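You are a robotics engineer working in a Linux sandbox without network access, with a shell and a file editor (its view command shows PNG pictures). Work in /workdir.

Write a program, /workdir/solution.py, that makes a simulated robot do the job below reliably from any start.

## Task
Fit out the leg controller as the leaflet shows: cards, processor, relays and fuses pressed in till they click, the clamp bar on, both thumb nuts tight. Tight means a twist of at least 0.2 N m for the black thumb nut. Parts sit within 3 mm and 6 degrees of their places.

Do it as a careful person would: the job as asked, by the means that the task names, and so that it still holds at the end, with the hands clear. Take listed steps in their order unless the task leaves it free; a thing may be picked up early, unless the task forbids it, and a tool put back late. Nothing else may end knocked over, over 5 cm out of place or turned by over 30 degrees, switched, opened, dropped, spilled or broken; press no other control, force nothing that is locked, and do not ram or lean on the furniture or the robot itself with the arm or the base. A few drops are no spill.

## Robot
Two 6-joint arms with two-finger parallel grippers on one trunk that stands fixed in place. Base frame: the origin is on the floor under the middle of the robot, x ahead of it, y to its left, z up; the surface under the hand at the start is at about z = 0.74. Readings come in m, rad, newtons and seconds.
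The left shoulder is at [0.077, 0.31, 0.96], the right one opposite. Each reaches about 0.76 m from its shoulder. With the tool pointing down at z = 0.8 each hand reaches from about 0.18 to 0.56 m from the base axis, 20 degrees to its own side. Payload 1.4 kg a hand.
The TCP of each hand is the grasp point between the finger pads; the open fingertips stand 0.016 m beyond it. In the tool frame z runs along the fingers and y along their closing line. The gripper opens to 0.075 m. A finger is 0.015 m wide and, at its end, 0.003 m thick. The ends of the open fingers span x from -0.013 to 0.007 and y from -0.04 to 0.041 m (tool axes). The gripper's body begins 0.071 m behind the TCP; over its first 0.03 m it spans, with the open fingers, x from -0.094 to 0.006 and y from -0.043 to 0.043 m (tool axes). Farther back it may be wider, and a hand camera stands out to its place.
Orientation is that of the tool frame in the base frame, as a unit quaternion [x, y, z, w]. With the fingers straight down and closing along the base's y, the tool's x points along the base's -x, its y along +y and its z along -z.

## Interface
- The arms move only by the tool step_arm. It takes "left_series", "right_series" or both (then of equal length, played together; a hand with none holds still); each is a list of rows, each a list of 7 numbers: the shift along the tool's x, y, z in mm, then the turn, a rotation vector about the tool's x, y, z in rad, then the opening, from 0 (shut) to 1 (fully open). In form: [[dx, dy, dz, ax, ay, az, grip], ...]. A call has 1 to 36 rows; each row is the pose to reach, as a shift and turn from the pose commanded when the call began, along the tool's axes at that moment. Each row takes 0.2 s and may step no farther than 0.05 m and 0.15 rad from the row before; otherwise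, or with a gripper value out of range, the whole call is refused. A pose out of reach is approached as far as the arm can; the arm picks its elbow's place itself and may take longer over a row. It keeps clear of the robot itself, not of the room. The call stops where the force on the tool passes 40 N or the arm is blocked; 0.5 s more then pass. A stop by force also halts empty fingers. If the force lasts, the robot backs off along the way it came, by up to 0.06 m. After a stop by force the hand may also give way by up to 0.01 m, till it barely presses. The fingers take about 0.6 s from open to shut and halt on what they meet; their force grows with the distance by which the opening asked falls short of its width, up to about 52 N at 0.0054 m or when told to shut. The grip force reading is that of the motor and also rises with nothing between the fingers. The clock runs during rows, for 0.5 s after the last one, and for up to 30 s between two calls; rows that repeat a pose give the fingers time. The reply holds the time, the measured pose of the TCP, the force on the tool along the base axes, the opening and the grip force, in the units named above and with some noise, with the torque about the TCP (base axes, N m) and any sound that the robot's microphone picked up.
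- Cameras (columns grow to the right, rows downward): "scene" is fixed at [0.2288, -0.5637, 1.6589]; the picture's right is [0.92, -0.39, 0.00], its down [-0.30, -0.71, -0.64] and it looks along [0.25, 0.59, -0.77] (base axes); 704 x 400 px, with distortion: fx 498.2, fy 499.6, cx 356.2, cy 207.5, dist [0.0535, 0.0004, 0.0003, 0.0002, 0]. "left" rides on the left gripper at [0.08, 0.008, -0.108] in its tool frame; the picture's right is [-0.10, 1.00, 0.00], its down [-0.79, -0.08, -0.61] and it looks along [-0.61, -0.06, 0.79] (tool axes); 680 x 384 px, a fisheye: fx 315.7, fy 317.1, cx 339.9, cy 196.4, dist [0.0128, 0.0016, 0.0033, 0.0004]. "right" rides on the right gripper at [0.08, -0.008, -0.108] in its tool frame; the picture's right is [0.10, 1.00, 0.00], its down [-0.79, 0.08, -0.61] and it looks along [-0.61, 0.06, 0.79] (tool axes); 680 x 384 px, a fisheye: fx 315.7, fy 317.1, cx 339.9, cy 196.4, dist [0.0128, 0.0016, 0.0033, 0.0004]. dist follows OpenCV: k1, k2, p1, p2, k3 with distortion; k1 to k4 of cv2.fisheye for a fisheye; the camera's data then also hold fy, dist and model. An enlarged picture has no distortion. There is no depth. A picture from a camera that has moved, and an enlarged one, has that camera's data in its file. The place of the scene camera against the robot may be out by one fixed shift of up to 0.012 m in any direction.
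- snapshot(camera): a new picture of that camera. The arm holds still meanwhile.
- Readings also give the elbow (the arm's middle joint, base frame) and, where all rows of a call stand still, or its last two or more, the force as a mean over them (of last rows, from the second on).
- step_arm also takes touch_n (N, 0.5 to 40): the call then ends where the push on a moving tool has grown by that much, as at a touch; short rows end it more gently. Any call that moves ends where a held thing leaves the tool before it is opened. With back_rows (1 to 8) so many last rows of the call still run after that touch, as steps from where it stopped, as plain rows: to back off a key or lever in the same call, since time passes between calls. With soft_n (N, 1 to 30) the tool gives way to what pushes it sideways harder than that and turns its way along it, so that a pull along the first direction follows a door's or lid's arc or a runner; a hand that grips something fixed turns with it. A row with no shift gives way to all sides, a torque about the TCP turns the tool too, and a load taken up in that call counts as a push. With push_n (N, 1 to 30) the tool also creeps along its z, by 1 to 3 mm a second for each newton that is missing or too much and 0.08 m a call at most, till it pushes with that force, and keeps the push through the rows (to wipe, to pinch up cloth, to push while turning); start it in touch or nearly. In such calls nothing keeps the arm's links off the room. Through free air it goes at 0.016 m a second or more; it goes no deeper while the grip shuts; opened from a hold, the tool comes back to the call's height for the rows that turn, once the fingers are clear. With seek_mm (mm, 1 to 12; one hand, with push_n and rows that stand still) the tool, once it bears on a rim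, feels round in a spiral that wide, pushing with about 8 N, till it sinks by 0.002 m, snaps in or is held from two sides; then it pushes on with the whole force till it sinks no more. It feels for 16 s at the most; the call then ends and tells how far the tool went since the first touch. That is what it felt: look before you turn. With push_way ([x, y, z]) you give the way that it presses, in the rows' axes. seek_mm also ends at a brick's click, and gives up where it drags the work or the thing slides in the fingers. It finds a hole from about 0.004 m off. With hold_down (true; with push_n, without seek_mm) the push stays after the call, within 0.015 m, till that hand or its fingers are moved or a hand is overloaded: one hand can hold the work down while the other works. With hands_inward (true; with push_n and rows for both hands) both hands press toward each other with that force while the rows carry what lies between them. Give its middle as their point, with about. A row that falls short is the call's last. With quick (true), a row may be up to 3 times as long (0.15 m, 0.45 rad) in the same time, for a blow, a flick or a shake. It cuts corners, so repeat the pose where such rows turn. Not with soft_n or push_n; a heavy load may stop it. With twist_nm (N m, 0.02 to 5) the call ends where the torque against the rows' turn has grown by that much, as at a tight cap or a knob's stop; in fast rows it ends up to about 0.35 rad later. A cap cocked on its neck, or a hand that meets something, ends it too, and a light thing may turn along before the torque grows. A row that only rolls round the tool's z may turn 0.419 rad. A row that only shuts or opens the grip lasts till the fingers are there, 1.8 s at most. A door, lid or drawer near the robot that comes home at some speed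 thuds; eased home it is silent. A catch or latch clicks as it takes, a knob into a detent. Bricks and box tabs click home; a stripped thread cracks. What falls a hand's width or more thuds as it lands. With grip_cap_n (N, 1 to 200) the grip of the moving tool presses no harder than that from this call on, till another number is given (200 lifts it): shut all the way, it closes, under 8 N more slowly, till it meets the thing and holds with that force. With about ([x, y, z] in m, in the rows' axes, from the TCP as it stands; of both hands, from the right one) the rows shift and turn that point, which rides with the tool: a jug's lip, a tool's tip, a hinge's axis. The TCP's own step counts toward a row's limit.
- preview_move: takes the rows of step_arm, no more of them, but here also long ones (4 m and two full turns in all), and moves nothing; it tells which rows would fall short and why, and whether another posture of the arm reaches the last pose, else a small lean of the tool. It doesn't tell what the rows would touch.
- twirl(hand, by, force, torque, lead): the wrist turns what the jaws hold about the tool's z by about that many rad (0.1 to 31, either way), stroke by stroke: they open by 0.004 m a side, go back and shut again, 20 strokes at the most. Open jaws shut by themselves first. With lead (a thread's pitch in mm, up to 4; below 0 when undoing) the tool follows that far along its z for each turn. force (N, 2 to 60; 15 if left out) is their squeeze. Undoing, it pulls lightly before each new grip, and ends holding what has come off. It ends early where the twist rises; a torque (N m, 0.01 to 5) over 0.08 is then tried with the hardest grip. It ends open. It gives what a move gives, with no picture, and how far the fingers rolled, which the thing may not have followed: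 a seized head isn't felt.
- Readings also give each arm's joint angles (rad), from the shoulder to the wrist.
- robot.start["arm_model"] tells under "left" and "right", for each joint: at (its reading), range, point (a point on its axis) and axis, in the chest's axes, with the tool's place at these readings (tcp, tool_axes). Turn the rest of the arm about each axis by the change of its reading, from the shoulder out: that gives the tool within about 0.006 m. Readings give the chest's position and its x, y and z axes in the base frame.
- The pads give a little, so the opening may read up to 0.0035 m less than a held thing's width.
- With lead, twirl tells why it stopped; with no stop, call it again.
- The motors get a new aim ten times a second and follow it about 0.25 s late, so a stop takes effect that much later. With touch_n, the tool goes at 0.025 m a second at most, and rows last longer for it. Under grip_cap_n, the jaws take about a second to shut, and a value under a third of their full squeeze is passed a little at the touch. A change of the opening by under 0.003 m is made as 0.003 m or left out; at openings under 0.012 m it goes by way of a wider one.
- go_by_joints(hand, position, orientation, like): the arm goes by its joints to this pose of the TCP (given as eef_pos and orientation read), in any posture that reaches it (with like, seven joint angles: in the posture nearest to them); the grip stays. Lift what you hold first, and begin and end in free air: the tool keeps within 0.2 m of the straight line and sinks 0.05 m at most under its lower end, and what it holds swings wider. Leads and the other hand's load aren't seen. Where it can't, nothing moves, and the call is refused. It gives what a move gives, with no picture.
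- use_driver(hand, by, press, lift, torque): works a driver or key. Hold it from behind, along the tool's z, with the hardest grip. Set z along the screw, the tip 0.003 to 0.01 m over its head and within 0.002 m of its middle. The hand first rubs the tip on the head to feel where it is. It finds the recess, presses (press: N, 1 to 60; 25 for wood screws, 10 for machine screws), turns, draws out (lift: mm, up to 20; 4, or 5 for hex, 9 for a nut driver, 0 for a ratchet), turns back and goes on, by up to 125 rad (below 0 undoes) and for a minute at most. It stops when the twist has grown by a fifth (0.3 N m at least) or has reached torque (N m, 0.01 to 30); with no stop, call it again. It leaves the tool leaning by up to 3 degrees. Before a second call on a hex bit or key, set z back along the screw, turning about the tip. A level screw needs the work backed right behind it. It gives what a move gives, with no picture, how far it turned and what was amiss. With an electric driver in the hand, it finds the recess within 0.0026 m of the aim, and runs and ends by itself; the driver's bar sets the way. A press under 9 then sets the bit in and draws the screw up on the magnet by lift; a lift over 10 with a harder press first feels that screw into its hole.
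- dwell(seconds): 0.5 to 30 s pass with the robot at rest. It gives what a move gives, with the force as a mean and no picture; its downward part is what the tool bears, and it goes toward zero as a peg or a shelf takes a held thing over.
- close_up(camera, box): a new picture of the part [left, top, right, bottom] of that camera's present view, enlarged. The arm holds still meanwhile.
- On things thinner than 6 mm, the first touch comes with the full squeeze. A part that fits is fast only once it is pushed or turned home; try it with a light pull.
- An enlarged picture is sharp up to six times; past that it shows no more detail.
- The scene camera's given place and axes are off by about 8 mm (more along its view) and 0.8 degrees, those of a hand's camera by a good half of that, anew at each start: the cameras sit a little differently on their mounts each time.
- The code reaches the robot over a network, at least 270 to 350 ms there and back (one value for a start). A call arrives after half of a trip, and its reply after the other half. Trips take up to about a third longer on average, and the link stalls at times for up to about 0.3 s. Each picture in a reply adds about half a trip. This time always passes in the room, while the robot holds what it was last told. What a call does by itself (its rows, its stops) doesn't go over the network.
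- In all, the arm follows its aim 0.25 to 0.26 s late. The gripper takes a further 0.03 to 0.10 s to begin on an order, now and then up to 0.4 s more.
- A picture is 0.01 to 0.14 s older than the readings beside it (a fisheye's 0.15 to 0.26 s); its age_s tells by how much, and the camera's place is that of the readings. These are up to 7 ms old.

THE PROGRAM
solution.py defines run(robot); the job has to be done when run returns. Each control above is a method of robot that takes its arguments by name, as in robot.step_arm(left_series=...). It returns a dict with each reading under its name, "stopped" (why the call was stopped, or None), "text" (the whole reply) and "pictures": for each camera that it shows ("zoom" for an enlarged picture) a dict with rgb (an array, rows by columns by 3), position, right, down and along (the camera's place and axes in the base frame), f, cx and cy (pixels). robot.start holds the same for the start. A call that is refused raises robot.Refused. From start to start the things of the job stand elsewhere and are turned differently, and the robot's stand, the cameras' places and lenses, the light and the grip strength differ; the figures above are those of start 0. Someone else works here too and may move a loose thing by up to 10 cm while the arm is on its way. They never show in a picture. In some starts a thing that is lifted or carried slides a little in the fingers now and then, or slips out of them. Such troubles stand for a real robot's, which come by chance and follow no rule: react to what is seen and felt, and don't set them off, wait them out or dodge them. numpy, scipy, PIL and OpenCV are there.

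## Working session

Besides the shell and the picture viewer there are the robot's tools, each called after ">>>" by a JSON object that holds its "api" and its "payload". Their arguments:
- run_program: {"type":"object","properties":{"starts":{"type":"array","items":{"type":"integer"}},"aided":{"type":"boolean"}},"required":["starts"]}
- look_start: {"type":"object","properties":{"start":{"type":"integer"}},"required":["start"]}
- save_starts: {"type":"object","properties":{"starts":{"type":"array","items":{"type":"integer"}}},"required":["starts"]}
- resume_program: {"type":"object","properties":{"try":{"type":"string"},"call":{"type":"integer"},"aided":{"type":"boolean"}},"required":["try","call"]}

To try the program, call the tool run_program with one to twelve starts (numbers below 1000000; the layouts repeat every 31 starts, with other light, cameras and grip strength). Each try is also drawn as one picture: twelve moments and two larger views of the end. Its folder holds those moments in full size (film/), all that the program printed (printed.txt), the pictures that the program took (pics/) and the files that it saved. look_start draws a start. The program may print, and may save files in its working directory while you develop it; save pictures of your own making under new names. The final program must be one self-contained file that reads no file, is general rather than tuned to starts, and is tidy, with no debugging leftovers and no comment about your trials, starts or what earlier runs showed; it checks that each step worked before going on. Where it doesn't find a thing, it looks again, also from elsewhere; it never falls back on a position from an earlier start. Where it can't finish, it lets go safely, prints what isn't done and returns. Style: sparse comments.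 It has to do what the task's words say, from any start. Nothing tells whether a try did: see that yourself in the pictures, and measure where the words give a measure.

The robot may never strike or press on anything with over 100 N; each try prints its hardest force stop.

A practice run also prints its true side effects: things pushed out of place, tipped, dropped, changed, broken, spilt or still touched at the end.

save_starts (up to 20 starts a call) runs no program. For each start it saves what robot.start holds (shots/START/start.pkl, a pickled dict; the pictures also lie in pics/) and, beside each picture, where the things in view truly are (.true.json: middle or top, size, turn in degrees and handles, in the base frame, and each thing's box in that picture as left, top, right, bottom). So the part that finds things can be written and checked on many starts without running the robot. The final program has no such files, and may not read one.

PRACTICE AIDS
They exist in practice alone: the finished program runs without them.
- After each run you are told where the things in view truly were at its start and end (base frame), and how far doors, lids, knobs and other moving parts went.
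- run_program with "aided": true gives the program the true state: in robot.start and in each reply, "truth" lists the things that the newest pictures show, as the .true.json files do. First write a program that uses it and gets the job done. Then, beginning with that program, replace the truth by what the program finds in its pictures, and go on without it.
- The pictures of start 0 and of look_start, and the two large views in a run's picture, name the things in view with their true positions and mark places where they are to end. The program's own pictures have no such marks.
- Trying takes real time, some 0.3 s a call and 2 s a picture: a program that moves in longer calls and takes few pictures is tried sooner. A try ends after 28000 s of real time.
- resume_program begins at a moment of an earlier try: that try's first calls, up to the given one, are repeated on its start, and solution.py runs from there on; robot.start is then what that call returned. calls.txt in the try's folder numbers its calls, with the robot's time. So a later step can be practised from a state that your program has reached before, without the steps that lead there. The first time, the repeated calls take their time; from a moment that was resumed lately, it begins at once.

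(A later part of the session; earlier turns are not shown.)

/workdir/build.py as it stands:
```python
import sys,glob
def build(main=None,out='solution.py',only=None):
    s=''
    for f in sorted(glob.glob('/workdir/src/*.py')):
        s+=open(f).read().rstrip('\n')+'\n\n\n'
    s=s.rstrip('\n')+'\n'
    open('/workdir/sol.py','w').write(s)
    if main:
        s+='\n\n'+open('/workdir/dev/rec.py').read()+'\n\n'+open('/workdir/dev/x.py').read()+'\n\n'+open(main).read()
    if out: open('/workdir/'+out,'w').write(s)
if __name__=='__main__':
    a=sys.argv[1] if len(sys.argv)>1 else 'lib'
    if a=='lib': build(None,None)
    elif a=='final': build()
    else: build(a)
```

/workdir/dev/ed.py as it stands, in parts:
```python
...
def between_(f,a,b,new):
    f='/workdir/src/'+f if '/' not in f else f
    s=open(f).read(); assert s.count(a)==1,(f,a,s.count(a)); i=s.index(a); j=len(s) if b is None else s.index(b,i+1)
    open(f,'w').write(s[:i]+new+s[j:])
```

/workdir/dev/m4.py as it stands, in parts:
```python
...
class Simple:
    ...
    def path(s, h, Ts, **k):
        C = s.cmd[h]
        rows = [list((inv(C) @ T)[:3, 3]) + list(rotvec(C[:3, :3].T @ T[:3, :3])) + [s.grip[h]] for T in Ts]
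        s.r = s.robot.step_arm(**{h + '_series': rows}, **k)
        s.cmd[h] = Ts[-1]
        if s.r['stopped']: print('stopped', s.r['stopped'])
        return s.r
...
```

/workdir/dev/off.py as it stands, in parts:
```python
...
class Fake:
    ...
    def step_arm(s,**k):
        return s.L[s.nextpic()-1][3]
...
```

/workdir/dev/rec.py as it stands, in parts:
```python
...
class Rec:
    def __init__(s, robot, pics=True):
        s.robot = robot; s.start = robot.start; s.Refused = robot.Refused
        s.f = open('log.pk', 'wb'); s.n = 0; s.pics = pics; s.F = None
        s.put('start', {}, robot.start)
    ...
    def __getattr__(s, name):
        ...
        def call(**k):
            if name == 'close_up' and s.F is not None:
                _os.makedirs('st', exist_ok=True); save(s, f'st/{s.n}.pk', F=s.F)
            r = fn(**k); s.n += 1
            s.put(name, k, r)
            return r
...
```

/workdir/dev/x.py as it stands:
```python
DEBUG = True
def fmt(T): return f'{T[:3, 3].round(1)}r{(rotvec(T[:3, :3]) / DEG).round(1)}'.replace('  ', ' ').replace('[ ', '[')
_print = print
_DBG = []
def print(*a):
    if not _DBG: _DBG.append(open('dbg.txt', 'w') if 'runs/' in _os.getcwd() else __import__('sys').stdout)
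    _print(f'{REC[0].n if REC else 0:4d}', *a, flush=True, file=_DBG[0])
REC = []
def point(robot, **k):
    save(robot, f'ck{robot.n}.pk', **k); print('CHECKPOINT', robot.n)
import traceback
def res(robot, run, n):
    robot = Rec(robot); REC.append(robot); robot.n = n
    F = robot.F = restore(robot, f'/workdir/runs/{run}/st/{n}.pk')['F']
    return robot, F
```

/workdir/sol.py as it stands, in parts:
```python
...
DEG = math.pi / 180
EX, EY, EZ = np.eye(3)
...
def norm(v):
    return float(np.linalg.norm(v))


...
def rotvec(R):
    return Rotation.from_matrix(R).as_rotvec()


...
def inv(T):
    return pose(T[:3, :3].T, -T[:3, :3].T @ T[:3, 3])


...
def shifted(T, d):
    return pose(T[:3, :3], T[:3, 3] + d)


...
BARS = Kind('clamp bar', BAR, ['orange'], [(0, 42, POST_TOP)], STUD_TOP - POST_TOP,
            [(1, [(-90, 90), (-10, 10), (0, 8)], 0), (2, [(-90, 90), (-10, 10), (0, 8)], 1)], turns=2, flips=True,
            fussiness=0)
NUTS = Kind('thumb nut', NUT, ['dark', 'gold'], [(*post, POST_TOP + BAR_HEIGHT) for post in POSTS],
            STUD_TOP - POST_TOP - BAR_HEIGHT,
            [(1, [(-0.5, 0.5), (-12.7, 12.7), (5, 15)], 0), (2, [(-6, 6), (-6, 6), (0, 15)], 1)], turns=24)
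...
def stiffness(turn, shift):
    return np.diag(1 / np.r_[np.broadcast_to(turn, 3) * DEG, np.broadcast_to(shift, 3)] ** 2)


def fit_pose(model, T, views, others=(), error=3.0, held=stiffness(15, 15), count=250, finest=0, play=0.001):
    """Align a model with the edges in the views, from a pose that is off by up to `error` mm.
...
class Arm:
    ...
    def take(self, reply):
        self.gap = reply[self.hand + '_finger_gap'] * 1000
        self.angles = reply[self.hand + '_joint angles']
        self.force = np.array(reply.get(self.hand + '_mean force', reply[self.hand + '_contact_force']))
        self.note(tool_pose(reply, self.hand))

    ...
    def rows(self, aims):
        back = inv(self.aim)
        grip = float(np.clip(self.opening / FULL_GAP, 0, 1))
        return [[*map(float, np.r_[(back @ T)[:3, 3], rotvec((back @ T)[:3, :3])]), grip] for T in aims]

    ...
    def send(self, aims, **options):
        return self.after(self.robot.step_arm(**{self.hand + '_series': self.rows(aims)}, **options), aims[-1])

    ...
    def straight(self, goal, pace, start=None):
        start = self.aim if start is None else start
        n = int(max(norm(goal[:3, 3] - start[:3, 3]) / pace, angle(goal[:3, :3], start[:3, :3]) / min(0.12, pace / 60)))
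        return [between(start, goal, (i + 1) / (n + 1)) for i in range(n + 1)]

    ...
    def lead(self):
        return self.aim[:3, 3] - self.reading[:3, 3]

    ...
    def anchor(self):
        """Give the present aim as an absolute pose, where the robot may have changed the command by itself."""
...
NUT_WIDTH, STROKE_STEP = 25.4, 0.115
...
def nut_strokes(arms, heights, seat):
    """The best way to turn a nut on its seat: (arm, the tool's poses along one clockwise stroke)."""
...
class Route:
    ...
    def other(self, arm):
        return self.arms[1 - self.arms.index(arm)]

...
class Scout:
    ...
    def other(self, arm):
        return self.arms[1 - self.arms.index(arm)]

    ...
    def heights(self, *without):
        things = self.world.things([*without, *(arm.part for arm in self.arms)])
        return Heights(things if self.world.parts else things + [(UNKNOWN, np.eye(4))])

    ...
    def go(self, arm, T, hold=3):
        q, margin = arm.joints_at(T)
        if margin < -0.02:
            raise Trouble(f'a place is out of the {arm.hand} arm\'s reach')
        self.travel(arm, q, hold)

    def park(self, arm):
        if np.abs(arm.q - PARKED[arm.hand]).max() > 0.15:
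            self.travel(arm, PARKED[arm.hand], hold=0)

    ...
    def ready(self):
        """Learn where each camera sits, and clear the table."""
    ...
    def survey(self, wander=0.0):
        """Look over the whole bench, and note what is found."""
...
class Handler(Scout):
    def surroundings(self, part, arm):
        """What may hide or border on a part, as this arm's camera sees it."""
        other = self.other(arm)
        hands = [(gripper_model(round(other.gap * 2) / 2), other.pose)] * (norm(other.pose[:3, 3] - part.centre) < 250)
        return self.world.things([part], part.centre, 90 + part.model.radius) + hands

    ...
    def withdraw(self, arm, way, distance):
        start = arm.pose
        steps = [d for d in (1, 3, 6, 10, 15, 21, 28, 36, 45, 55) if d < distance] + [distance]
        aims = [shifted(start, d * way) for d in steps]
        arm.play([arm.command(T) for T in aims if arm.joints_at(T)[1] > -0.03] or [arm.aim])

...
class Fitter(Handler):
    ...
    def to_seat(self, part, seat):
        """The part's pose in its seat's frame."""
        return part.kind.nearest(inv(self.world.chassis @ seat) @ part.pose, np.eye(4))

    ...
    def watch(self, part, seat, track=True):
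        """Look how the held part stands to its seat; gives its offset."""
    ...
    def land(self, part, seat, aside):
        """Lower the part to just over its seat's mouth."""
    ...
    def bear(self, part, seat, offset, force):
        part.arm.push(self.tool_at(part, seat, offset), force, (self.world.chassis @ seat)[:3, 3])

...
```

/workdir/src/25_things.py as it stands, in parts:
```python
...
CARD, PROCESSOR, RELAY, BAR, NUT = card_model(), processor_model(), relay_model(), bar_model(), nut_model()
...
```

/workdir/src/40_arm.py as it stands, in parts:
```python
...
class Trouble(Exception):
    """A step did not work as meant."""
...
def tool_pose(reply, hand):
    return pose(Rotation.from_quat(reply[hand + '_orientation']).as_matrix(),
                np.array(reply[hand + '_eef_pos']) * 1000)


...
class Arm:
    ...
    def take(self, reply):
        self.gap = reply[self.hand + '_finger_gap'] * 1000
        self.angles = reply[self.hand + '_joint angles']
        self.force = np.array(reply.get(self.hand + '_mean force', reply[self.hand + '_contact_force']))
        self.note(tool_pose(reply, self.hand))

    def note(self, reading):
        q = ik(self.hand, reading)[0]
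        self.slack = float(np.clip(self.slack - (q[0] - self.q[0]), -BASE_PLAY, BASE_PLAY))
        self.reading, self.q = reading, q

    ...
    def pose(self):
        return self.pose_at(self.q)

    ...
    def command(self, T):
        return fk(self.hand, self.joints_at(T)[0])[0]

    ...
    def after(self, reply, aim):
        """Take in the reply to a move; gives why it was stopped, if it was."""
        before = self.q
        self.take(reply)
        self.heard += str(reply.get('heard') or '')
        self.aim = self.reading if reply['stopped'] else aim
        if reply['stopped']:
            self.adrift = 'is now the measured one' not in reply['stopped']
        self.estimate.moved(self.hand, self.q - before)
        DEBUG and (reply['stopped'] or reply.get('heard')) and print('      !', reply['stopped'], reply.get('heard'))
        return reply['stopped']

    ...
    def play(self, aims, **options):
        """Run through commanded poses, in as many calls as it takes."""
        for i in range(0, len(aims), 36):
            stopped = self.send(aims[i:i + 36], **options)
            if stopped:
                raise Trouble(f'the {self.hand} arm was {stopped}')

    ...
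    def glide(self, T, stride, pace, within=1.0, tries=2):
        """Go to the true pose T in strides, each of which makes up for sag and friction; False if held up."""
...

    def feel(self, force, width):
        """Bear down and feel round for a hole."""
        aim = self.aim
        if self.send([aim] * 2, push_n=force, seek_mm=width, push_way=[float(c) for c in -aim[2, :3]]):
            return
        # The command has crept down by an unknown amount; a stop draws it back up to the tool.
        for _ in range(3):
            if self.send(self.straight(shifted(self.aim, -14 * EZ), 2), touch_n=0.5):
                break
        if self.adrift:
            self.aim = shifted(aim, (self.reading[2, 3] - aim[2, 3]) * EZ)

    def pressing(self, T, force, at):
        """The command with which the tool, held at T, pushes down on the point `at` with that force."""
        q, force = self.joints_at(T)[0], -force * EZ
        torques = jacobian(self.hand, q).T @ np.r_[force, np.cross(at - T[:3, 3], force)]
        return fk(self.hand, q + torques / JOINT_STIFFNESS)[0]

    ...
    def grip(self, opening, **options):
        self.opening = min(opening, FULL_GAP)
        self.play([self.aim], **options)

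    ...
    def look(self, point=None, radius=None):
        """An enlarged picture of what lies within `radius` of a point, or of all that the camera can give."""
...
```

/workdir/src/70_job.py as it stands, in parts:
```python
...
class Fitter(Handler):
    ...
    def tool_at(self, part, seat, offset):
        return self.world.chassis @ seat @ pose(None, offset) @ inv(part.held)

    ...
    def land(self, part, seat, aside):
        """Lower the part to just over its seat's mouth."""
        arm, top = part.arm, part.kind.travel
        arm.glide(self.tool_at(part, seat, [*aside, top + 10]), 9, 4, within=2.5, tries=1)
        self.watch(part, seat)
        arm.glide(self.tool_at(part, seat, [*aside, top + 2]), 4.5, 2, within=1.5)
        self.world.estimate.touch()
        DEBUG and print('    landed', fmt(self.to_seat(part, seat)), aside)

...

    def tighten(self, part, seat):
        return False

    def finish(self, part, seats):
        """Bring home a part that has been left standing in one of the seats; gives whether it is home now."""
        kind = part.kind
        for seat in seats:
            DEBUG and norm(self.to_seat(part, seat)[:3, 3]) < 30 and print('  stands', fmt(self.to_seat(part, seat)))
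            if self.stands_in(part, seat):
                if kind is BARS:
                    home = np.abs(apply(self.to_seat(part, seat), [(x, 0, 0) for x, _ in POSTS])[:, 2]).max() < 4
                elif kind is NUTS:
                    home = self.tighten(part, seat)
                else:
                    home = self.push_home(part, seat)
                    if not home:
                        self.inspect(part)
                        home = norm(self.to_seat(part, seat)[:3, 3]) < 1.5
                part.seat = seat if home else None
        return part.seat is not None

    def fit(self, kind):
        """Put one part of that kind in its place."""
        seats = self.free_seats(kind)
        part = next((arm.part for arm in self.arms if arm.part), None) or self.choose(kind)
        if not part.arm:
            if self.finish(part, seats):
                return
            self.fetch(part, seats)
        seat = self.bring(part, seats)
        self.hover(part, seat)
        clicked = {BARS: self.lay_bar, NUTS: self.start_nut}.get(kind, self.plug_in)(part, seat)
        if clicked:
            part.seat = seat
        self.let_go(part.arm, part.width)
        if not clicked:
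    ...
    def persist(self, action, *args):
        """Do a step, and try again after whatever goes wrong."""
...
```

```bash
cd /workdir; cat > dev/e1.py <<'E'
def run(robot):
    robot, F = res(robot, '032_start8', 97)
    arm = F.arms[0]; part = arm.part; seat = part.kind.seats[1]; top = part.kind.travel
    seat = min(part.kind.seats, key=lambda s: norm(F.to_seat(part, s)[:3, 3]))
    def show(t, r=None):
        print(t, fmt(inv(base) @ arm.reading), 'F', arm.force, 'q', arm.q.round(3), (r or {}).get('stopped'))
    def reset():
        arm.aim = arm.reading
        arm.send(arm.straight(shifted(arm.aim, 30 * EZ), 4) + [shifted(arm.aim, 30 * EZ)] * 3)
        print('   lifted', (arm.reading[:3, 3] - base[:3, 3]).round(1), (rotvec(arm.reading[:3, :3] @ base[:3, :3].T) / DEG).round(1))
        arm.aim = shifted(base, 30 * EZ); arm.anchor()
    base = arm.reading
    reset()
    for variant in ('none', 'still', 'stop', 'anchor', 'pushonly'):
        print('==', variant)
        F.watch(part, seat)
        F.land(part, seat, [3.0, 0])
        base = arm.reading
        F.bear(part, seat, [3.0, 0, top - 2], 8); show('borne'); print('   lead', arm.lead.round(1))
        aim = arm.aim
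        way = [float(c) for c in -aim[2, :3]]
        r = robot.step_arm(left_series=arm.rows([aim] * (2 if variant != 'pushonly' else 8)), push_n=10, push_way=way, **({'seek_mm': 1} if variant != 'pushonly' else {})); arm.take(r); show('sought', r)
        print('   ', r['text'][-200:].replace('\n', '|'))
        if variant in ('still', 'pushonly'):
            arm.send([aim] * 5); show('still')
        if variant == 'stop':
            arm.send(arm.straight(shifted(arm.aim, -14 * EZ), 2), touch_n=0.5); show('stop')
        if variant == 'anchor':
            arm.aim = arm.reading; arm.anchor(); show('anchored')
        reset()
E
python3 build.py dev/e1.py
```

```text
(no output)
```

>>> {"api": "resume_program", "payload": {"try": "032_start8", "call": 97, "aided": true}}

```text
start 8: the program ran to its end; ended at 404 s after 70 calls; force stops 0; side effects: ctl card is still touched; picture: runs/033_start8/film.png
truly, at the start (base frame, m): leg controller chassis middle [0.511, 0.059, 0.785], turned 160.0 degrees; orange clamp bar middle [0.523, 0.33, 0.763], turned -83.0 degrees; purple motor card middle [0.447, 0.403, 0.775], turned -83.0 degrees; purple motor card middle [0.454, 0.347, 0.775], turned -83.0 degrees; purple motor card middle [0.501, 0.274, 0.764], turned -173.0 degrees; purple motor card middle [0.467, 0.236, 0.775], turned -83.0 degrees; yellow blade fuse middle [0.462, -0.382, 0.744], turned -46.0 degrees; green blade fuse middle [0.51, -0.137, 0.755], turned 35.0 degrees; orange blade fuse middle [0.635, -0.369, 0.744], turned -165.0 degrees; red blade fuse middle [0.559, -0.092, 0.75], turned 89.0 degrees; blue power relay middle [0.516, -0.255, 0.762], turned -19.0 degrees; blue power relay middle [0.597, -0.094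, 0.758], turned 90.0 degrees; red processor module middle [0.555, -0.158, 0.764], turned -90.0 degrees; black thumb nut middle [0.413, 0.464, 0.753], turned 18.0 degrees; black thumb nut middle [0.567, 0.318, 0.758], turned 3.0 degrees; motor card board middle [0.514, 0.329, 0.753], turned -83.0 degrees
truly, at the end (base frame, m): leg controller chassis middle [0.511, 0.059, 0.785], turned 160.0 degrees; orange clamp bar middle [0.523, 0.33, 0.763], turned -82.0 degrees; purple motor card middle [0.443, 0.038, 0.788], turned 160.0 degrees; purple motor card middle [0.454, 0.347, 0.775], turned -83.0 degrees; purple motor card middle [0.5, 0.274, 0.764], turned -173.0 degrees; purple motor card middle [0.472, 0.029, 0.817], turned 160.0 degrees; yellow blade fuse middle [0.462, -0.382, 0.744], turned -46.0 degrees; green blade fuse middle [0.51, -0.137, 0.755], turned 35.0 degrees; orange blade fuse middle [0.635, -0.369, 0.744], turned -165.0 degrees; red blade fuse middle [0.559, -0.092, 0.75], turned 89.0 degrees; blue power relay middle [0.516, -0.255, 0.762], turned -19.0 degrees; blue power relay middle [0.597, -0.094, 0.758], turned 90.0 degrees; red processor module middle [0.555, -0.158, 0.764], turned -90.0 degrees; black thumb nut middle [0.413, 0.464, 0.753], turned 18.0 degrees; black thumb nut middle [0.567, 0.318, 0.758], turned 3.0 degrees; fuse and relay board middle [0.53, -0.23, 0.753], turned -90.0 degrees
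```

```bash
cd /workdir; grep -v -e ' hold ' -e landed runs/033*/dbg.txt | cut -c1-230
```

```text
  98    lifted [-2.1  2.1 20.4] [0.5 0.6 0. ]
  99       anchored [ 1.5 -1.1  5.2] 0.7
  99 == none
 100     offset [3.6 0.1 31.7]r[-0.1 -1. -0.2]
 103     offset [1.9 -0. 18.3]r[0.  0.1 -0.2]
 108 borne [5.7 -0.2 4.4]r[-0.2 1.1 0.1] F [-2.53  1.79  7.82] q [-0.58  0.98  1.07  0.86  0.06 -0.23] None
 108    lead [-14.   10.4 -29.4]
 109 sought [5.9 -1.3 4.7]r[0.2 0.8 0.4] F [0.16 0.68 9.56] q [-0.58  0.98  1.08  0.84  0.05 -0.23] None
 109     s z of: [2.269, -1.745]|the left tool went since the first touch: [0.0001, -0.0002, -0.0001]|chest position: [-0.0001, 0.0, 0.96]|chest axes: [[1.0, 0.0, 0.0002], [0.0, 1.0, 0.0], [-0.0002, 0.0, 1.0]]
 110    lifted [-18.8   8.3  -8.8] [ 2.9  4.6 -0.1]
 111       anchored [ 2.4 -1.4  5.6] 0.6
 111 == still
 112     offset [4.9 1.3 35.4]r[0. -0.4 0.1]
 116     offset [3.5 0.5 20.5]r[0.2 0.2 0.2]
 122 borne [2.1 -0.1 2.6]r[-0.  0.5 0. ] F [-1.89  1.54  7.92] q [-0.58  0.99  1.06  0.86  0.06 -0.23] None
 122    lead [-15.6   9.5 -29.1]
 123 sought [2.1 -0.7 3. ]r[0.3 0.1 0.1] F [0.02 0.75 9.62] q [-0.58  0.98  1.08  0.84  0.05 -0.23] None
 123     ol's z of: [2.269, -1.745]|the left tool went since the first touch: [0.0, -0.0002, -0.0001]|chest position: [-0.0001, 0.0, 0.96]|chest axes: [[1.0, 0.0, 0.0001], [0.0, 1.0, 0.0], [-0.0001, 0.0, 1.0]]
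 124 still [2. -0.7 2.8]r[0.3 0.1 0.2] F [-2.06  2.14  9.23] q [-0.58  0.98  1.08  0.84  0.05 -0.23] None
 125    lifted [-15.3   8.1  -4.2] [ 2.4  4.1 -0.2]
 126       anchored [ 1.6 -1.6  8.9] 1.2
 126 == stop
 127     offset [5. -0.1 32.6]r[-0.1 -1. -0.2]
 130     offset [2.8 0.5 21.4]r[0.2 0.3 0.1]
 134 borne [3.1 1.4 4. ]r[0.1 -0. -0. ] F [ 0.6  -0.24  7.02] q [-0.58  0.98  1.08  0.84  0.05 -0.23] None
 134    lead [-16.5  10.2 -29. ]
 135 sought [3.6 -0.3 4.6]r[0.4 -0.8 0.2] F [-0.13  0.18  9.45] q [-0.58  0.96  1.11  0.81  0.05 -0.23] None
 135     ool's z of: [2.269, -1.745]|the left tool went since the first touch: [0.0001, -0.0001, 0.0]|chest position: [-0.0001, 0.0, 0.96]|chest axes: [[1.0, 0.0, 0.0002], [0.0, 1.0, 0.0], [-0.0002, 0.0, 1.0]]
 136       ! stopped in row 2 (left hand): the force on the tool changed by as much as was asked; the commanded pose now lies on the row's line, as far along as the tool got None
 136 stop [1.8 0.3 3.2]r[0.4 -1.1 0.2] F [-2.3  2.6  0. ] q [-0.58  0.96  1.11  0.8   0.05 -0.23] None
 137    lifted [-4.1  1.8 18.8] [-0.2  0.  -0.3]
 138       anchored [ 0.   0.6 -1.2] 0.5
 138 == anchor
 139     offset [1.2 0.8 41.2]r[0.3 0.2 -0.1]
 143     offset [2.6 -0.7 16.4]r[-0.2 -0.3 0.3]
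 148 borne [1.4 1.2 1.8]r[-0.3 0.5 -0.1] F [-2.73  1.54  7.54] q [-0.58  0.99  1.06  0.86  0.05 -0.23] None
 148    lead [-15.5  10.4 -28.8]
 149 sought [1.9 -1.1 1.7]r[0. -1.3 -0.1] F [0.3  0.19 9.57] q [-0.58  0.95  1.13  0.79  0.06 -0.23] None
 149     e tool's z of: [2.269, -1.745]|the left tool went since the first touch: [0.0, -0.0002, 0.0]|chest position: [-0.0001, 0.0, 0.96]|chest axes: [[1.0, 0.0, 0.0002], [0.0, 1.0, 0.0], [-0.0002, 0.0, 1.0]]
 150       anchored [-1.3  0.  -1.9] 0.3
 150 anchored [0.2 -0.7 0.2]r[0.2 -1.6 -0.2] F [ 2.  -0.8  1.3] q [-0.58  0.95  1.13  0.79  0.05 -0.23] None
 151    lifted [-4.2  1.1 20.5] [-0.2 -0.7  0.1]
 152       anchored [-1.5  0.  -3.3] 0.7
 152 == pushonly
 153     offset [1.9 2.1 40.8]r[0.3 0.5 -0.1]
 157     offset [1.7 0.4 18.9]r[0.3 0.2 -0.1]
 163 borne [1.1 -0.3 1.7]r[0.1 0.1 -0. ] F [-0.65  1.28  7.96] q [-0.58  0.98  1.07  0.84  0.06 -0.23] None
 163    lead [-16.4  10.  -28.9]
 164 sought [1.2 -0.6 2.2]r[0.1 0.1 -0. ] F [-1.84  1.77 10.09] q [-0.58  0.98  1.07  0.84  0.06 -0.23] None
 164     w: [0.0971, -0.3219, 1.2231]|left joints allow a turn about the tool's z of: [2.269, -1.745]|chest position: [-0.0001, 0.0, 0.96]|chest axes: [[1.0, 0.0, 0.0002], [0.0, 1.0, 0.0], [-0.0002, 0.0, 1.0]]
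 165 still [1.2 -0.5 2.1]r[0.1 0.1 -0. ] F [-1.13  1.54 10.2 ] q [-0.58  0.98  1.07  0.84  0.06 -0.23] None
 166    lifted [-14.4   9.1  -5.8] [ 2.6  4.2 -0. ]
 167       anchored [ 0.9 -2.8  7.5] 1.1
```

```bash
cd /workdir; for s in 0 9 14 8; do echo == $s; awk '/landed/{if(l)print l; l=$1" "$3" "$4" "$5; n=0; next} /offset/&&l&&n<2{l=l" > "$3" "$4" "$5; n++} /snap/&&l{l=l" SNAP"} /press/&&l{l=l" p"$3} /time|bring/{if(l)print l; l=""}' runs/032_start$s/dbg.txt | sed 's/r\[[-0-9.]*//g' | cut -c1-130; done
```

```text
== 0
60 [-0.7 0.2 9.1] > [0.3 0.4 5.4] SNAP > [0.3 -0.2 -0.
95 [-0.2 -0.8 9.9] > [0.3 -0.2 5.2] SNAP > [0.2 -0.1 0.7]
146 [1.4 0.3 9.6] > [0.4 -0.4 5.3] SNAP > [0.5 -0.3 -0.1]
219 [0. 1. 7.] > [-0. 1.1 6.6] > [0.2 -0.3 0.8] SNAP p12
295 [-0.7 1.2 8.8] > [-0.6 0.5 6. > [-0.8 0. 1.5] SNAP p12
351 [-0.1 1.3 12.6] > [0.2 -0. 5.9] p12 p15 SNAP p18
407 [-0.3 -1.1 12.2] > [0.2 0.3 5.4] p12 p15 SNAP
461 [0.2 -0.9 12.3] > [-1.8 1.6 9.2] > [-1.9 1.5 9.2] p12 p15 p18 p21
539 [0.9 -0.1 12.1] > [0.2 1. 7.5] p12 p15 SNAP
596 [-1.3 0. 13.2] > [-0.2 -1.4 7.1] p12 p15 SNAP p18
653 [-0.2 0.2 11.8] > [-0.2 -0.2 5.6] p12 p15 SNAP p18
690 [-0.5 0.5 13.4] > [-0.5 0.2 7.9] p12 p15 SNAP p18
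== 9
57 [0.9 0.7 10.3] > [-0.1 -0.3 4.8] p12 SNAP p15
90 [0.9 0.6 8.4] > [0.5 0.1 5.5] SNAP > [0.7 0.9 0.2]
124 [-0.1 0. 10.2] > [-0.5 0. 5.6] SNAP > [-0.6 0.9 0.5]
159 [0.6 -0.2 8.8] > [0.2 0.5 5.4] SNAP > [0.1 1.3 0.2]
197 [0.1 -1.4 8.6] > [-0.4 -1.2 6.1] > [-0.4 -0.4 2. SNAP p12
254 [-1.1 -0.1 12.9] > [0.1 -0.2 5.4] p12 SNAP p15
307 [-0.8 -0.6 12.8] > [-1.6 -1.7 9.8] > [-0.5 -0.5 10.1]
323 [1.1 0.8 13. > [0.5 1.1 4.8] p12 SNAP p15
378 [0.8 0.3 11.6] > [-0.5 -0.3 6.6] p12 p15 SNAP p18
434 [0.3 0.1 13.4] > [0.1 0.8 6.8] p12 p15 SNAP p18
486 [-0. -0.6 12.2] > [1.4 -1.2 12.1] > [-0.6 0.4 6.2] p12 SNAP p15
543 [0.3 0.3 14. > [-0.4 -0.7 3.9] p12 p15 SNAP p18
== 14
63 [-0.6 0.4 9.4] > [-0.1 0.5 5. p12 SNAP p15
99 [0.8 -0.9 8.7] > [0.2 0.6 5.8] SNAP > [0.3 -0.1 0.3]
209 [-0.4 0.4 7.6] > [-2.3 3.2 6.7] > [-2.4 1.8 6.9]
286 [-1.1 0.6 8.7] > [-2.3 -0.2 7.2] > [-6.1 0.9 8.3]
303 [0.9 -0.7 10.3] > [0.1 -0.4 5. SNAP p12
376 [0.6 0.8 6.9] > [0. 0.8 5.3] > [0.4 0.1 2.6] SNAP p12
== 8
62 [0.7 -1. 8.3] > [0.6 -0.7 5.9] SNAP > [0.6 -0.1 0.8]
95 [-0.2 0.2 9.5] > [1.8 0.2 7.3] > [1.4 0.2 7.1]
168 [-1. -0. 10.2] > [-0.1 0.8 8.4] > [0.1 0.9 8.3]
243 [0.7 0.9 8.7] > [1. 2.2 7.3] > [0.2 0.8 7.5]
321 [-1.1 0.8 8.3] > [-0.1 2. 7.4] > [-0.1 0.4 7.5]
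397 [-0.5 -0. 10.2] > [1. 2. 8.9] > [0.7 1. 7.7]
474 [0.1 -1. 8.8] > [-0.4 0. 5.1] SNAP > [-0.7 -0.5 0.
508 [0. 0.2 10.5] > [-2.7 2.2 7.5] > [-3.1 2. 7.4]
526 [-0.7 0.3 9.6] > [-0.8 0.8 5.7] > [-0.9 0.3 3. SNAP p12
585 [1.6 0.6 7.6] > [3.1 1.9 7. > [1.9 0.7 7.2]
604 [-0.1 0.3 7.8] > [0.2 -0.6 0.5] SNAP p12
```

```bash
cd /workdir; cat dev/ed.py; cat dev/b2.py; grep -n -e STROKE_STEP -e NUT_WIDTH -e '^RELEASE' -e '^TIP_Z' src/*.py | head; grep -n -A8 '^NUT = ' src/25_things.py; grep -n -e '^POST' -e '^STUD' -e '^BAR_' src/*.py; grep -h -i -m3 -e 'nut' runs/029_start0/printed.txt | head -3
```

```text
def sub(f,a,b):
    f='/workdir/src/'+f if '/' not in f else f
    s=open(f).read(); assert s.count(a)==1,(f,a,s.count(a)); open(f,'w').write(s.replace(a,b))
def between_(f,a,b,new):
    f='/workdir/src/'+f if '/' not in f else f
    s=open(f).read(); assert s.count(a)==1,(f,a,s.count(a)); i=s.index(a); j=len(s) if b is None else s.index(b,i+1)
    open(f,'w').write(s[:i]+new+s[j:])
def run(robot):
    robot = Rec(robot); REC.append(robot); t0 = _time.time()
    F = robot.F = Fitter(robot); F.ready(); F.survey()
    try:
        F.persist(F.fit, BARS)
        seats = F.free_seats(NUTS); part = F.persist(F.fetch, NUTS, seats); seat = F.bring(part, seats); arm = part.arm
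        F.hover(part, seat)
        print('lean', math.acos(-arm.pose[2, 2]) / DEG, fmt(inv(part.held)), fmt(seat))
        F.land(part, seat, np.zeros(2)); F.watch(part, seat)
        arm.feel(8, 3)
        F.watch(part, seat)
    except Exception:
        print(traceback.format_exc()[-900:])
src/25_things.py:5:TIP_Z, FINGER_EDGE = 16.0, 6.2
src/55_grasps.py:4:RELEASE = 4.0    # how far each finger opens to let go
src/55_grasps.py:6:NUT_WIDTH, STROKE_STEP = 25.4, 0.115
src/55_grasps.py:180:    turns = np.array([pose(rot(-EZ * k * STROKE_STEP)) for k in range(2 * round(2 * math.pi / STROKE_STEP))])
src/55_grasps.py:185:        cost = posture_costs(arm, poses, [8 * EZ, 35 * EZ]) + heights.crowding(poses, NUT_WIDTH + 12)
src/55_grasps.py:186:        cost[heights.above(hand_at(poses, NUT_WIDTH + 12, FINGER_POINTS)).min(1) < 1] = np.inf
src/55_grasps.py:190:            options.append((each[i] + 4 / ((n - 2) * STROKE_STEP) + 3 * lean ** 2, arm, poses[i:i + n]))
src/25_things.py:35:POSTS = [(-100, 42), (100, 42)]
```

```bash
cd /workdir; grep -n -A7 '^NUT' src/25_things.py; grep -n 'POST_TOP.*=' src/25_things.py
cat > /tmp/e.py <<'E'
import sys; sys.path.insert(0,'/workdir')
from dev.ed import *
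between_('40_arm.py','    def feel(self','    def pressing','''    def feel(self, force, width):
        """Bear down and feel round for a hole; the command, which creeps meanwhile, is then set anew."""
        self.send([self.aim] * 2, push_n=force, seek_mm=width, push_way=[float(c) for c in -self.aim[2, :3]])
        self.aim = self.reading
        self.anchor()

''')
sub('40_arm.py','''        self.aim = self.reading if reply['stopped'] else aim
        if reply['stopped']:
            self.adrift = 'is now the measured one' not in reply['stopped']
''','''        self.aim = self.reading if reply['stopped'] else aim
        if reply['stopped']:
            self.adrift = 'is now the measured one' not in reply['stopped']
''')
sub('70_job.py','''        arm.glide(self.tool_at(part, seat, [*aside, top + 2]), 4.5, 2, within=1.5)
''','''        arm.glide(self.tool_at(part, seat, [*aside, top + 2]), 4.5, 2, within=1.2)
        arm.glide(self.tool_at(part, seat, [*aside, top - 2]), 2.2, 2, tries=0)
''')
sub('70_job.py','''"""Lower the part to just over its seat's mouth."""''','''"""Lower the part into its seat's mouth, or lightly onto the rim."""''')
between_('70_job.py','    def tighten(self','    def finish','''    def tighten(self, part, seat):
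        """Turn a nut down its stud stroke by stroke; gives whether it is tight."""
        place = self.world.chassis @ seat
        arm, stroke = nut_strokes(self.arms, self.heights(part), place)
        if arm is None:
            raise Trouble('a thumb nut cannot be turned')
        rise = self.to_seat(part, seat)[2, 3]
        self.park(self.other(arm))
        arm.opening = NUT_WIDTH + 18
        self.go(arm, shifted(stroke[0], (rise + 40) * EZ))
        self.look(arm, place[:3, 3], 100)
        arm.glide(shifted(stroke[0], (rise + 15) * EZ), 9, 4, within=2.5, tries=1)
        print('strokes', arm.hand, len(stroke), fmt(stroke[0]), round(rise, 1))
        for k in range(getattr(self, 'N', 40)):
            if k % 4 == 0:
                view = self.look(arm, place[:3, 3], 100)
                fit = fit_pose(NUT, shifted(place, rise * EZ), [view], self.surroundings(part, arm), 3, stiffness(0.3, [0.3, 0.3, 3]))
                print('  nut', round(rise, 1), (fit.T[:3, 3] - place[:3, 3]).round(1), round(fit.quality, 2), round(fit.seen), TRUTH(self, 'nut'))
                if fit.quality > 0.3:
                    rise = fit.T[2, 3] - place[2, 3]
            arm.glide(shifted(stroke[0], rise * EZ), 8, 3, within=1.5)
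            miss = arm.pose[:3, 3] - stroke[0][:3, 3] - rise * EZ
            arm.grip(0, grip_cap_n=getattr(self, 'CAP', 15))
            gap = arm.gap
            aims = [arm.command(shifted(T, rise * EZ)) for T in stroke]
            arm.play(aims + aims[-1:] * 2)
            lag = rotvec(arm.reading[:3, :3] @ arm.aim[:3, :3].T)[2]
            print(' stroke', k, miss.round(1), round(gap, 1), round(arm.gap, 1), 'lag', round(lag, 3), arm.torque, arm.force, arm.heard)
            arm.grip(NUT_WIDTH + 18)
            rise = max(rise - (len(stroke) - 1) * STROKE_STEP / 2 / math.pi, 0)
            arm.play([arm.command(shifted(T, rise * EZ)) for T in stroke[::-1]])
        self.withdraw(arm, EZ, 40)
        return True

''')
sub('40_arm.py','''        self.note(tool_pose(reply, self.hand))
''','''        self.torque = np.array(reply[self.hand + '_wrist_torque'])
        self.note(tool_pose(reply, self.hand))
''')
E
python3 /tmp/e.py
cat >> dev/x.py <<'E'
def TRUTH(F, name):
    return [(t['centre'], t['yaw'], t['tilt']) for t in F.robot.truth if name in t['name'] and 'board' not in t['name']]
E
sed -i "s/            r = fn(\*\*k); s.n += 1/            r = fn(**k); s.n += 1\n            s.truth = r.get('truth') or s.truth/; s/s.pics = pics; s.F = None/s.pics = pics; s.F = None; s.truth = []/" dev/rec.py
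cat > dev/b3.py <<'E'
def run(robot):
    robot = Rec(robot); REC.append(robot); t0 = _time.time()
    F = robot.F = Fitter(robot); F.ready(); F.survey()
    try:
        F.persist(F.fit, BARS)
        F.persist(F.fit, NUTS)
    except Exception:
        print(traceback.format_exc()[-900:])
E
python3 build.py dev/b3.py
```

```text
30:PCB_TOP, POST_TOP, STUD_TOP, BAR_HEIGHT = 23.6, 70.3, 90.0, 8.0
55:        solids += [rod(post, 6.35, (z, POST_TOP), 'brass', sides=6), rod(post, 3, (POST_TOP, STUD_TOP), 'metal')]
```

>>> {"api": "run_program", "payload": {"starts": [0,9], "aided": true}}

```text
start 0: the program ran to its end; ended at 1251 s after 490 calls; force stops 0; side effects: none; picture: runs/034_start0/film.png
truly, at the start (base frame, m): leg controller chassis middle [0.47, 0.054, 0.785], turned 34.0 degrees; orange clamp bar middle [0.538, 0.33, 0.763], turned -90.0 degrees; purple motor card middle [0.472, 0.412, 0.775], turned -90.0 degrees; purple motor card middle [0.472, 0.356, 0.775], turned -90.0 degrees; purple motor card middle [0.503, 0.297, 0.765], turned 102.0 degrees; purple motor card middle [0.433, 0.219, 0.756], turned 62.0 degrees; yellow blade fuse middle [0.637, -0.267, 0.756], turned 0.0 degrees; green blade fuse middle [0.447, -0.171, 0.755], turned 55.0 degrees; orange blade fuse middle [0.599, -0.318, 0.755], turned 21.0 degrees; red blade fuse middle [0.508, -0.223, 0.755], turned 148.0 degrees; blue power relay middle [0.409, -0.282, 0.751], turned 71.0 degrees; blue power relay middle [0.43, -0.372, 0.751], turned -57.0 degrees; red processor module middle [0.556, -0.156, 0.764], turned -90.0 degrees; black thumb nut middle [0.646, 0.341, 0.747], turned -87.0 degrees; black thumb nut middle [0.582, 0.403, 0.758],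 turned 71.0 degrees; motor card board middle [0.53, 0.33, 0.753], turned -90.0 degrees
truly, at the end (base frame, m): leg controller chassis middle [0.469, 0.055, 0.785], turned 32.0 degrees; orange clamp bar middle [0.446, 0.09, 0.814], turned 32.0 degrees; purple motor card middle [0.472, 0.412, 0.775], turned -90.0 degrees; purple motor card middle [0.472, 0.356, 0.775], turned -90.0 degrees; purple motor card middle [0.507, 0.297, 0.763], turned 175.0 degrees; purple motor card middle [0.433, 0.219, 0.756], turned 62.0 degrees; yellow blade fuse middle [0.637, -0.267, 0.756], turned 0.0 degrees; green blade fuse middle [0.447, -0.171, 0.755], turned 55.0 degrees; orange blade fuse middle [0.599, -0.318, 0.755], turned 21.0 degrees; red blade fuse middle [0.508, -0.223, 0.755], turned 148.0 degrees; blue power relay middle [0.409, -0.282, 0.751], turned 71.0 degrees; blue power relay middle [0.43, -0.372, 0.751], turned -57.0 degrees; red processor module middle [0.556, -0.156, 0.764], turned -90.0 degrees; black thumb nut middle [0.646, 0.341, 0.747], turned -87.0 degrees; black thumb nut middle [0.362, 0.038, 0.825], turned 100.0 degrees; fuse and relay board middle [0.53, -0.228, 0.753], turned -90.0 degrees

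start 9: the program ran to its end; ended at 1534 s after 649 calls; force stops 0; side effects: ctl nut is still touched; picture: runs/034_start9/film.png
truly, at the start (base frame, m): leg controller chassis middle [0.52, 0.05, 0.785], turned -90.0 degrees; orange clamp bar middle [0.554, 0.328, 0.763], turned -89.0 degrees; purple motor card middle [0.487, 0.409, 0.775], turned -89.0 degrees; purple motor card middle [0.488, 0.353, 0.775], turned -89.0 degrees; purple motor card middle [0.489, 0.297, 0.775], turned -89.0 degrees; purple motor card middle [0.49, 0.241, 0.775], turned -89.0 degrees; yellow blade fuse middle [0.451, -0.292, 0.755], turned -77.0 degrees; green blade fuse middle [0.483, -0.093, 0.75], turned 93.0 degrees; orange blade fuse middle [0.48, -0.379, 0.744], turned -85.0 degrees; red blade fuse middle [0.462, -0.232, 0.755], turned -27.0 degrees; blue power relay middle [0.507, -0.312, 0.762], turned 175.0 degrees; blue power relay middle [0.561, -0.369, 0.755], turned -102.0 degrees; red processor module middle [0.533, -0.202, 0.765], turned -170.0 degrees; black thumb nut middle [0.601, 0.418, 0.758], turned -11.0 degrees; black thumb nut middle [0.595, 0.32, 0.758], turned -176.0 degrees; motor card board middle [0.546, 0.328, 0.753], turned -89.0 degrees
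truly, at the end (base frame, m): leg controller chassis middle [0.515, 0.053, 0.785], turned -87.0 degrees; orange clamp bar middle [0.557, 0.055, 0.814], turned -87.0 degrees; purple motor card middle [0.487, 0.409, 0.775], turned -89.0 degrees; purple motor card middle [0.488, 0.353, 0.775], turned -89.0 degrees; purple motor card middle [0.489, 0.297, 0.775], turned -89.0 degrees; purple motor card middle [0.49, 0.241, 0.775], turned -89.0 degrees; yellow blade fuse middle [0.451, -0.292, 0.755], turned -77.0 degrees; green blade fuse middle [0.483, -0.093, 0.75], turned 93.0 degrees; orange blade fuse middle [0.48, -0.379, 0.744], turned -85.0 degrees; red blade fuse middle [0.462, -0.232, 0.755], turned -27.0 degrees; blue power relay middle [0.507, -0.312, 0.762], turned 175.0 degrees; blue power relay middle [0.561, -0.369, 0.755], turned -102.0 degrees; red processor module middle [0.533, -0.202, 0.765], turned -170.0 degrees; black thumb nut middle [0.551, 0.156, 0.852], turned -101.0 degrees; black thumb nut middle [0.553, 0.155, 0.825], turned 67.0 degrees; motor card board middle [0.546, 0.328, 0.753], turned -89.0 degrees
```

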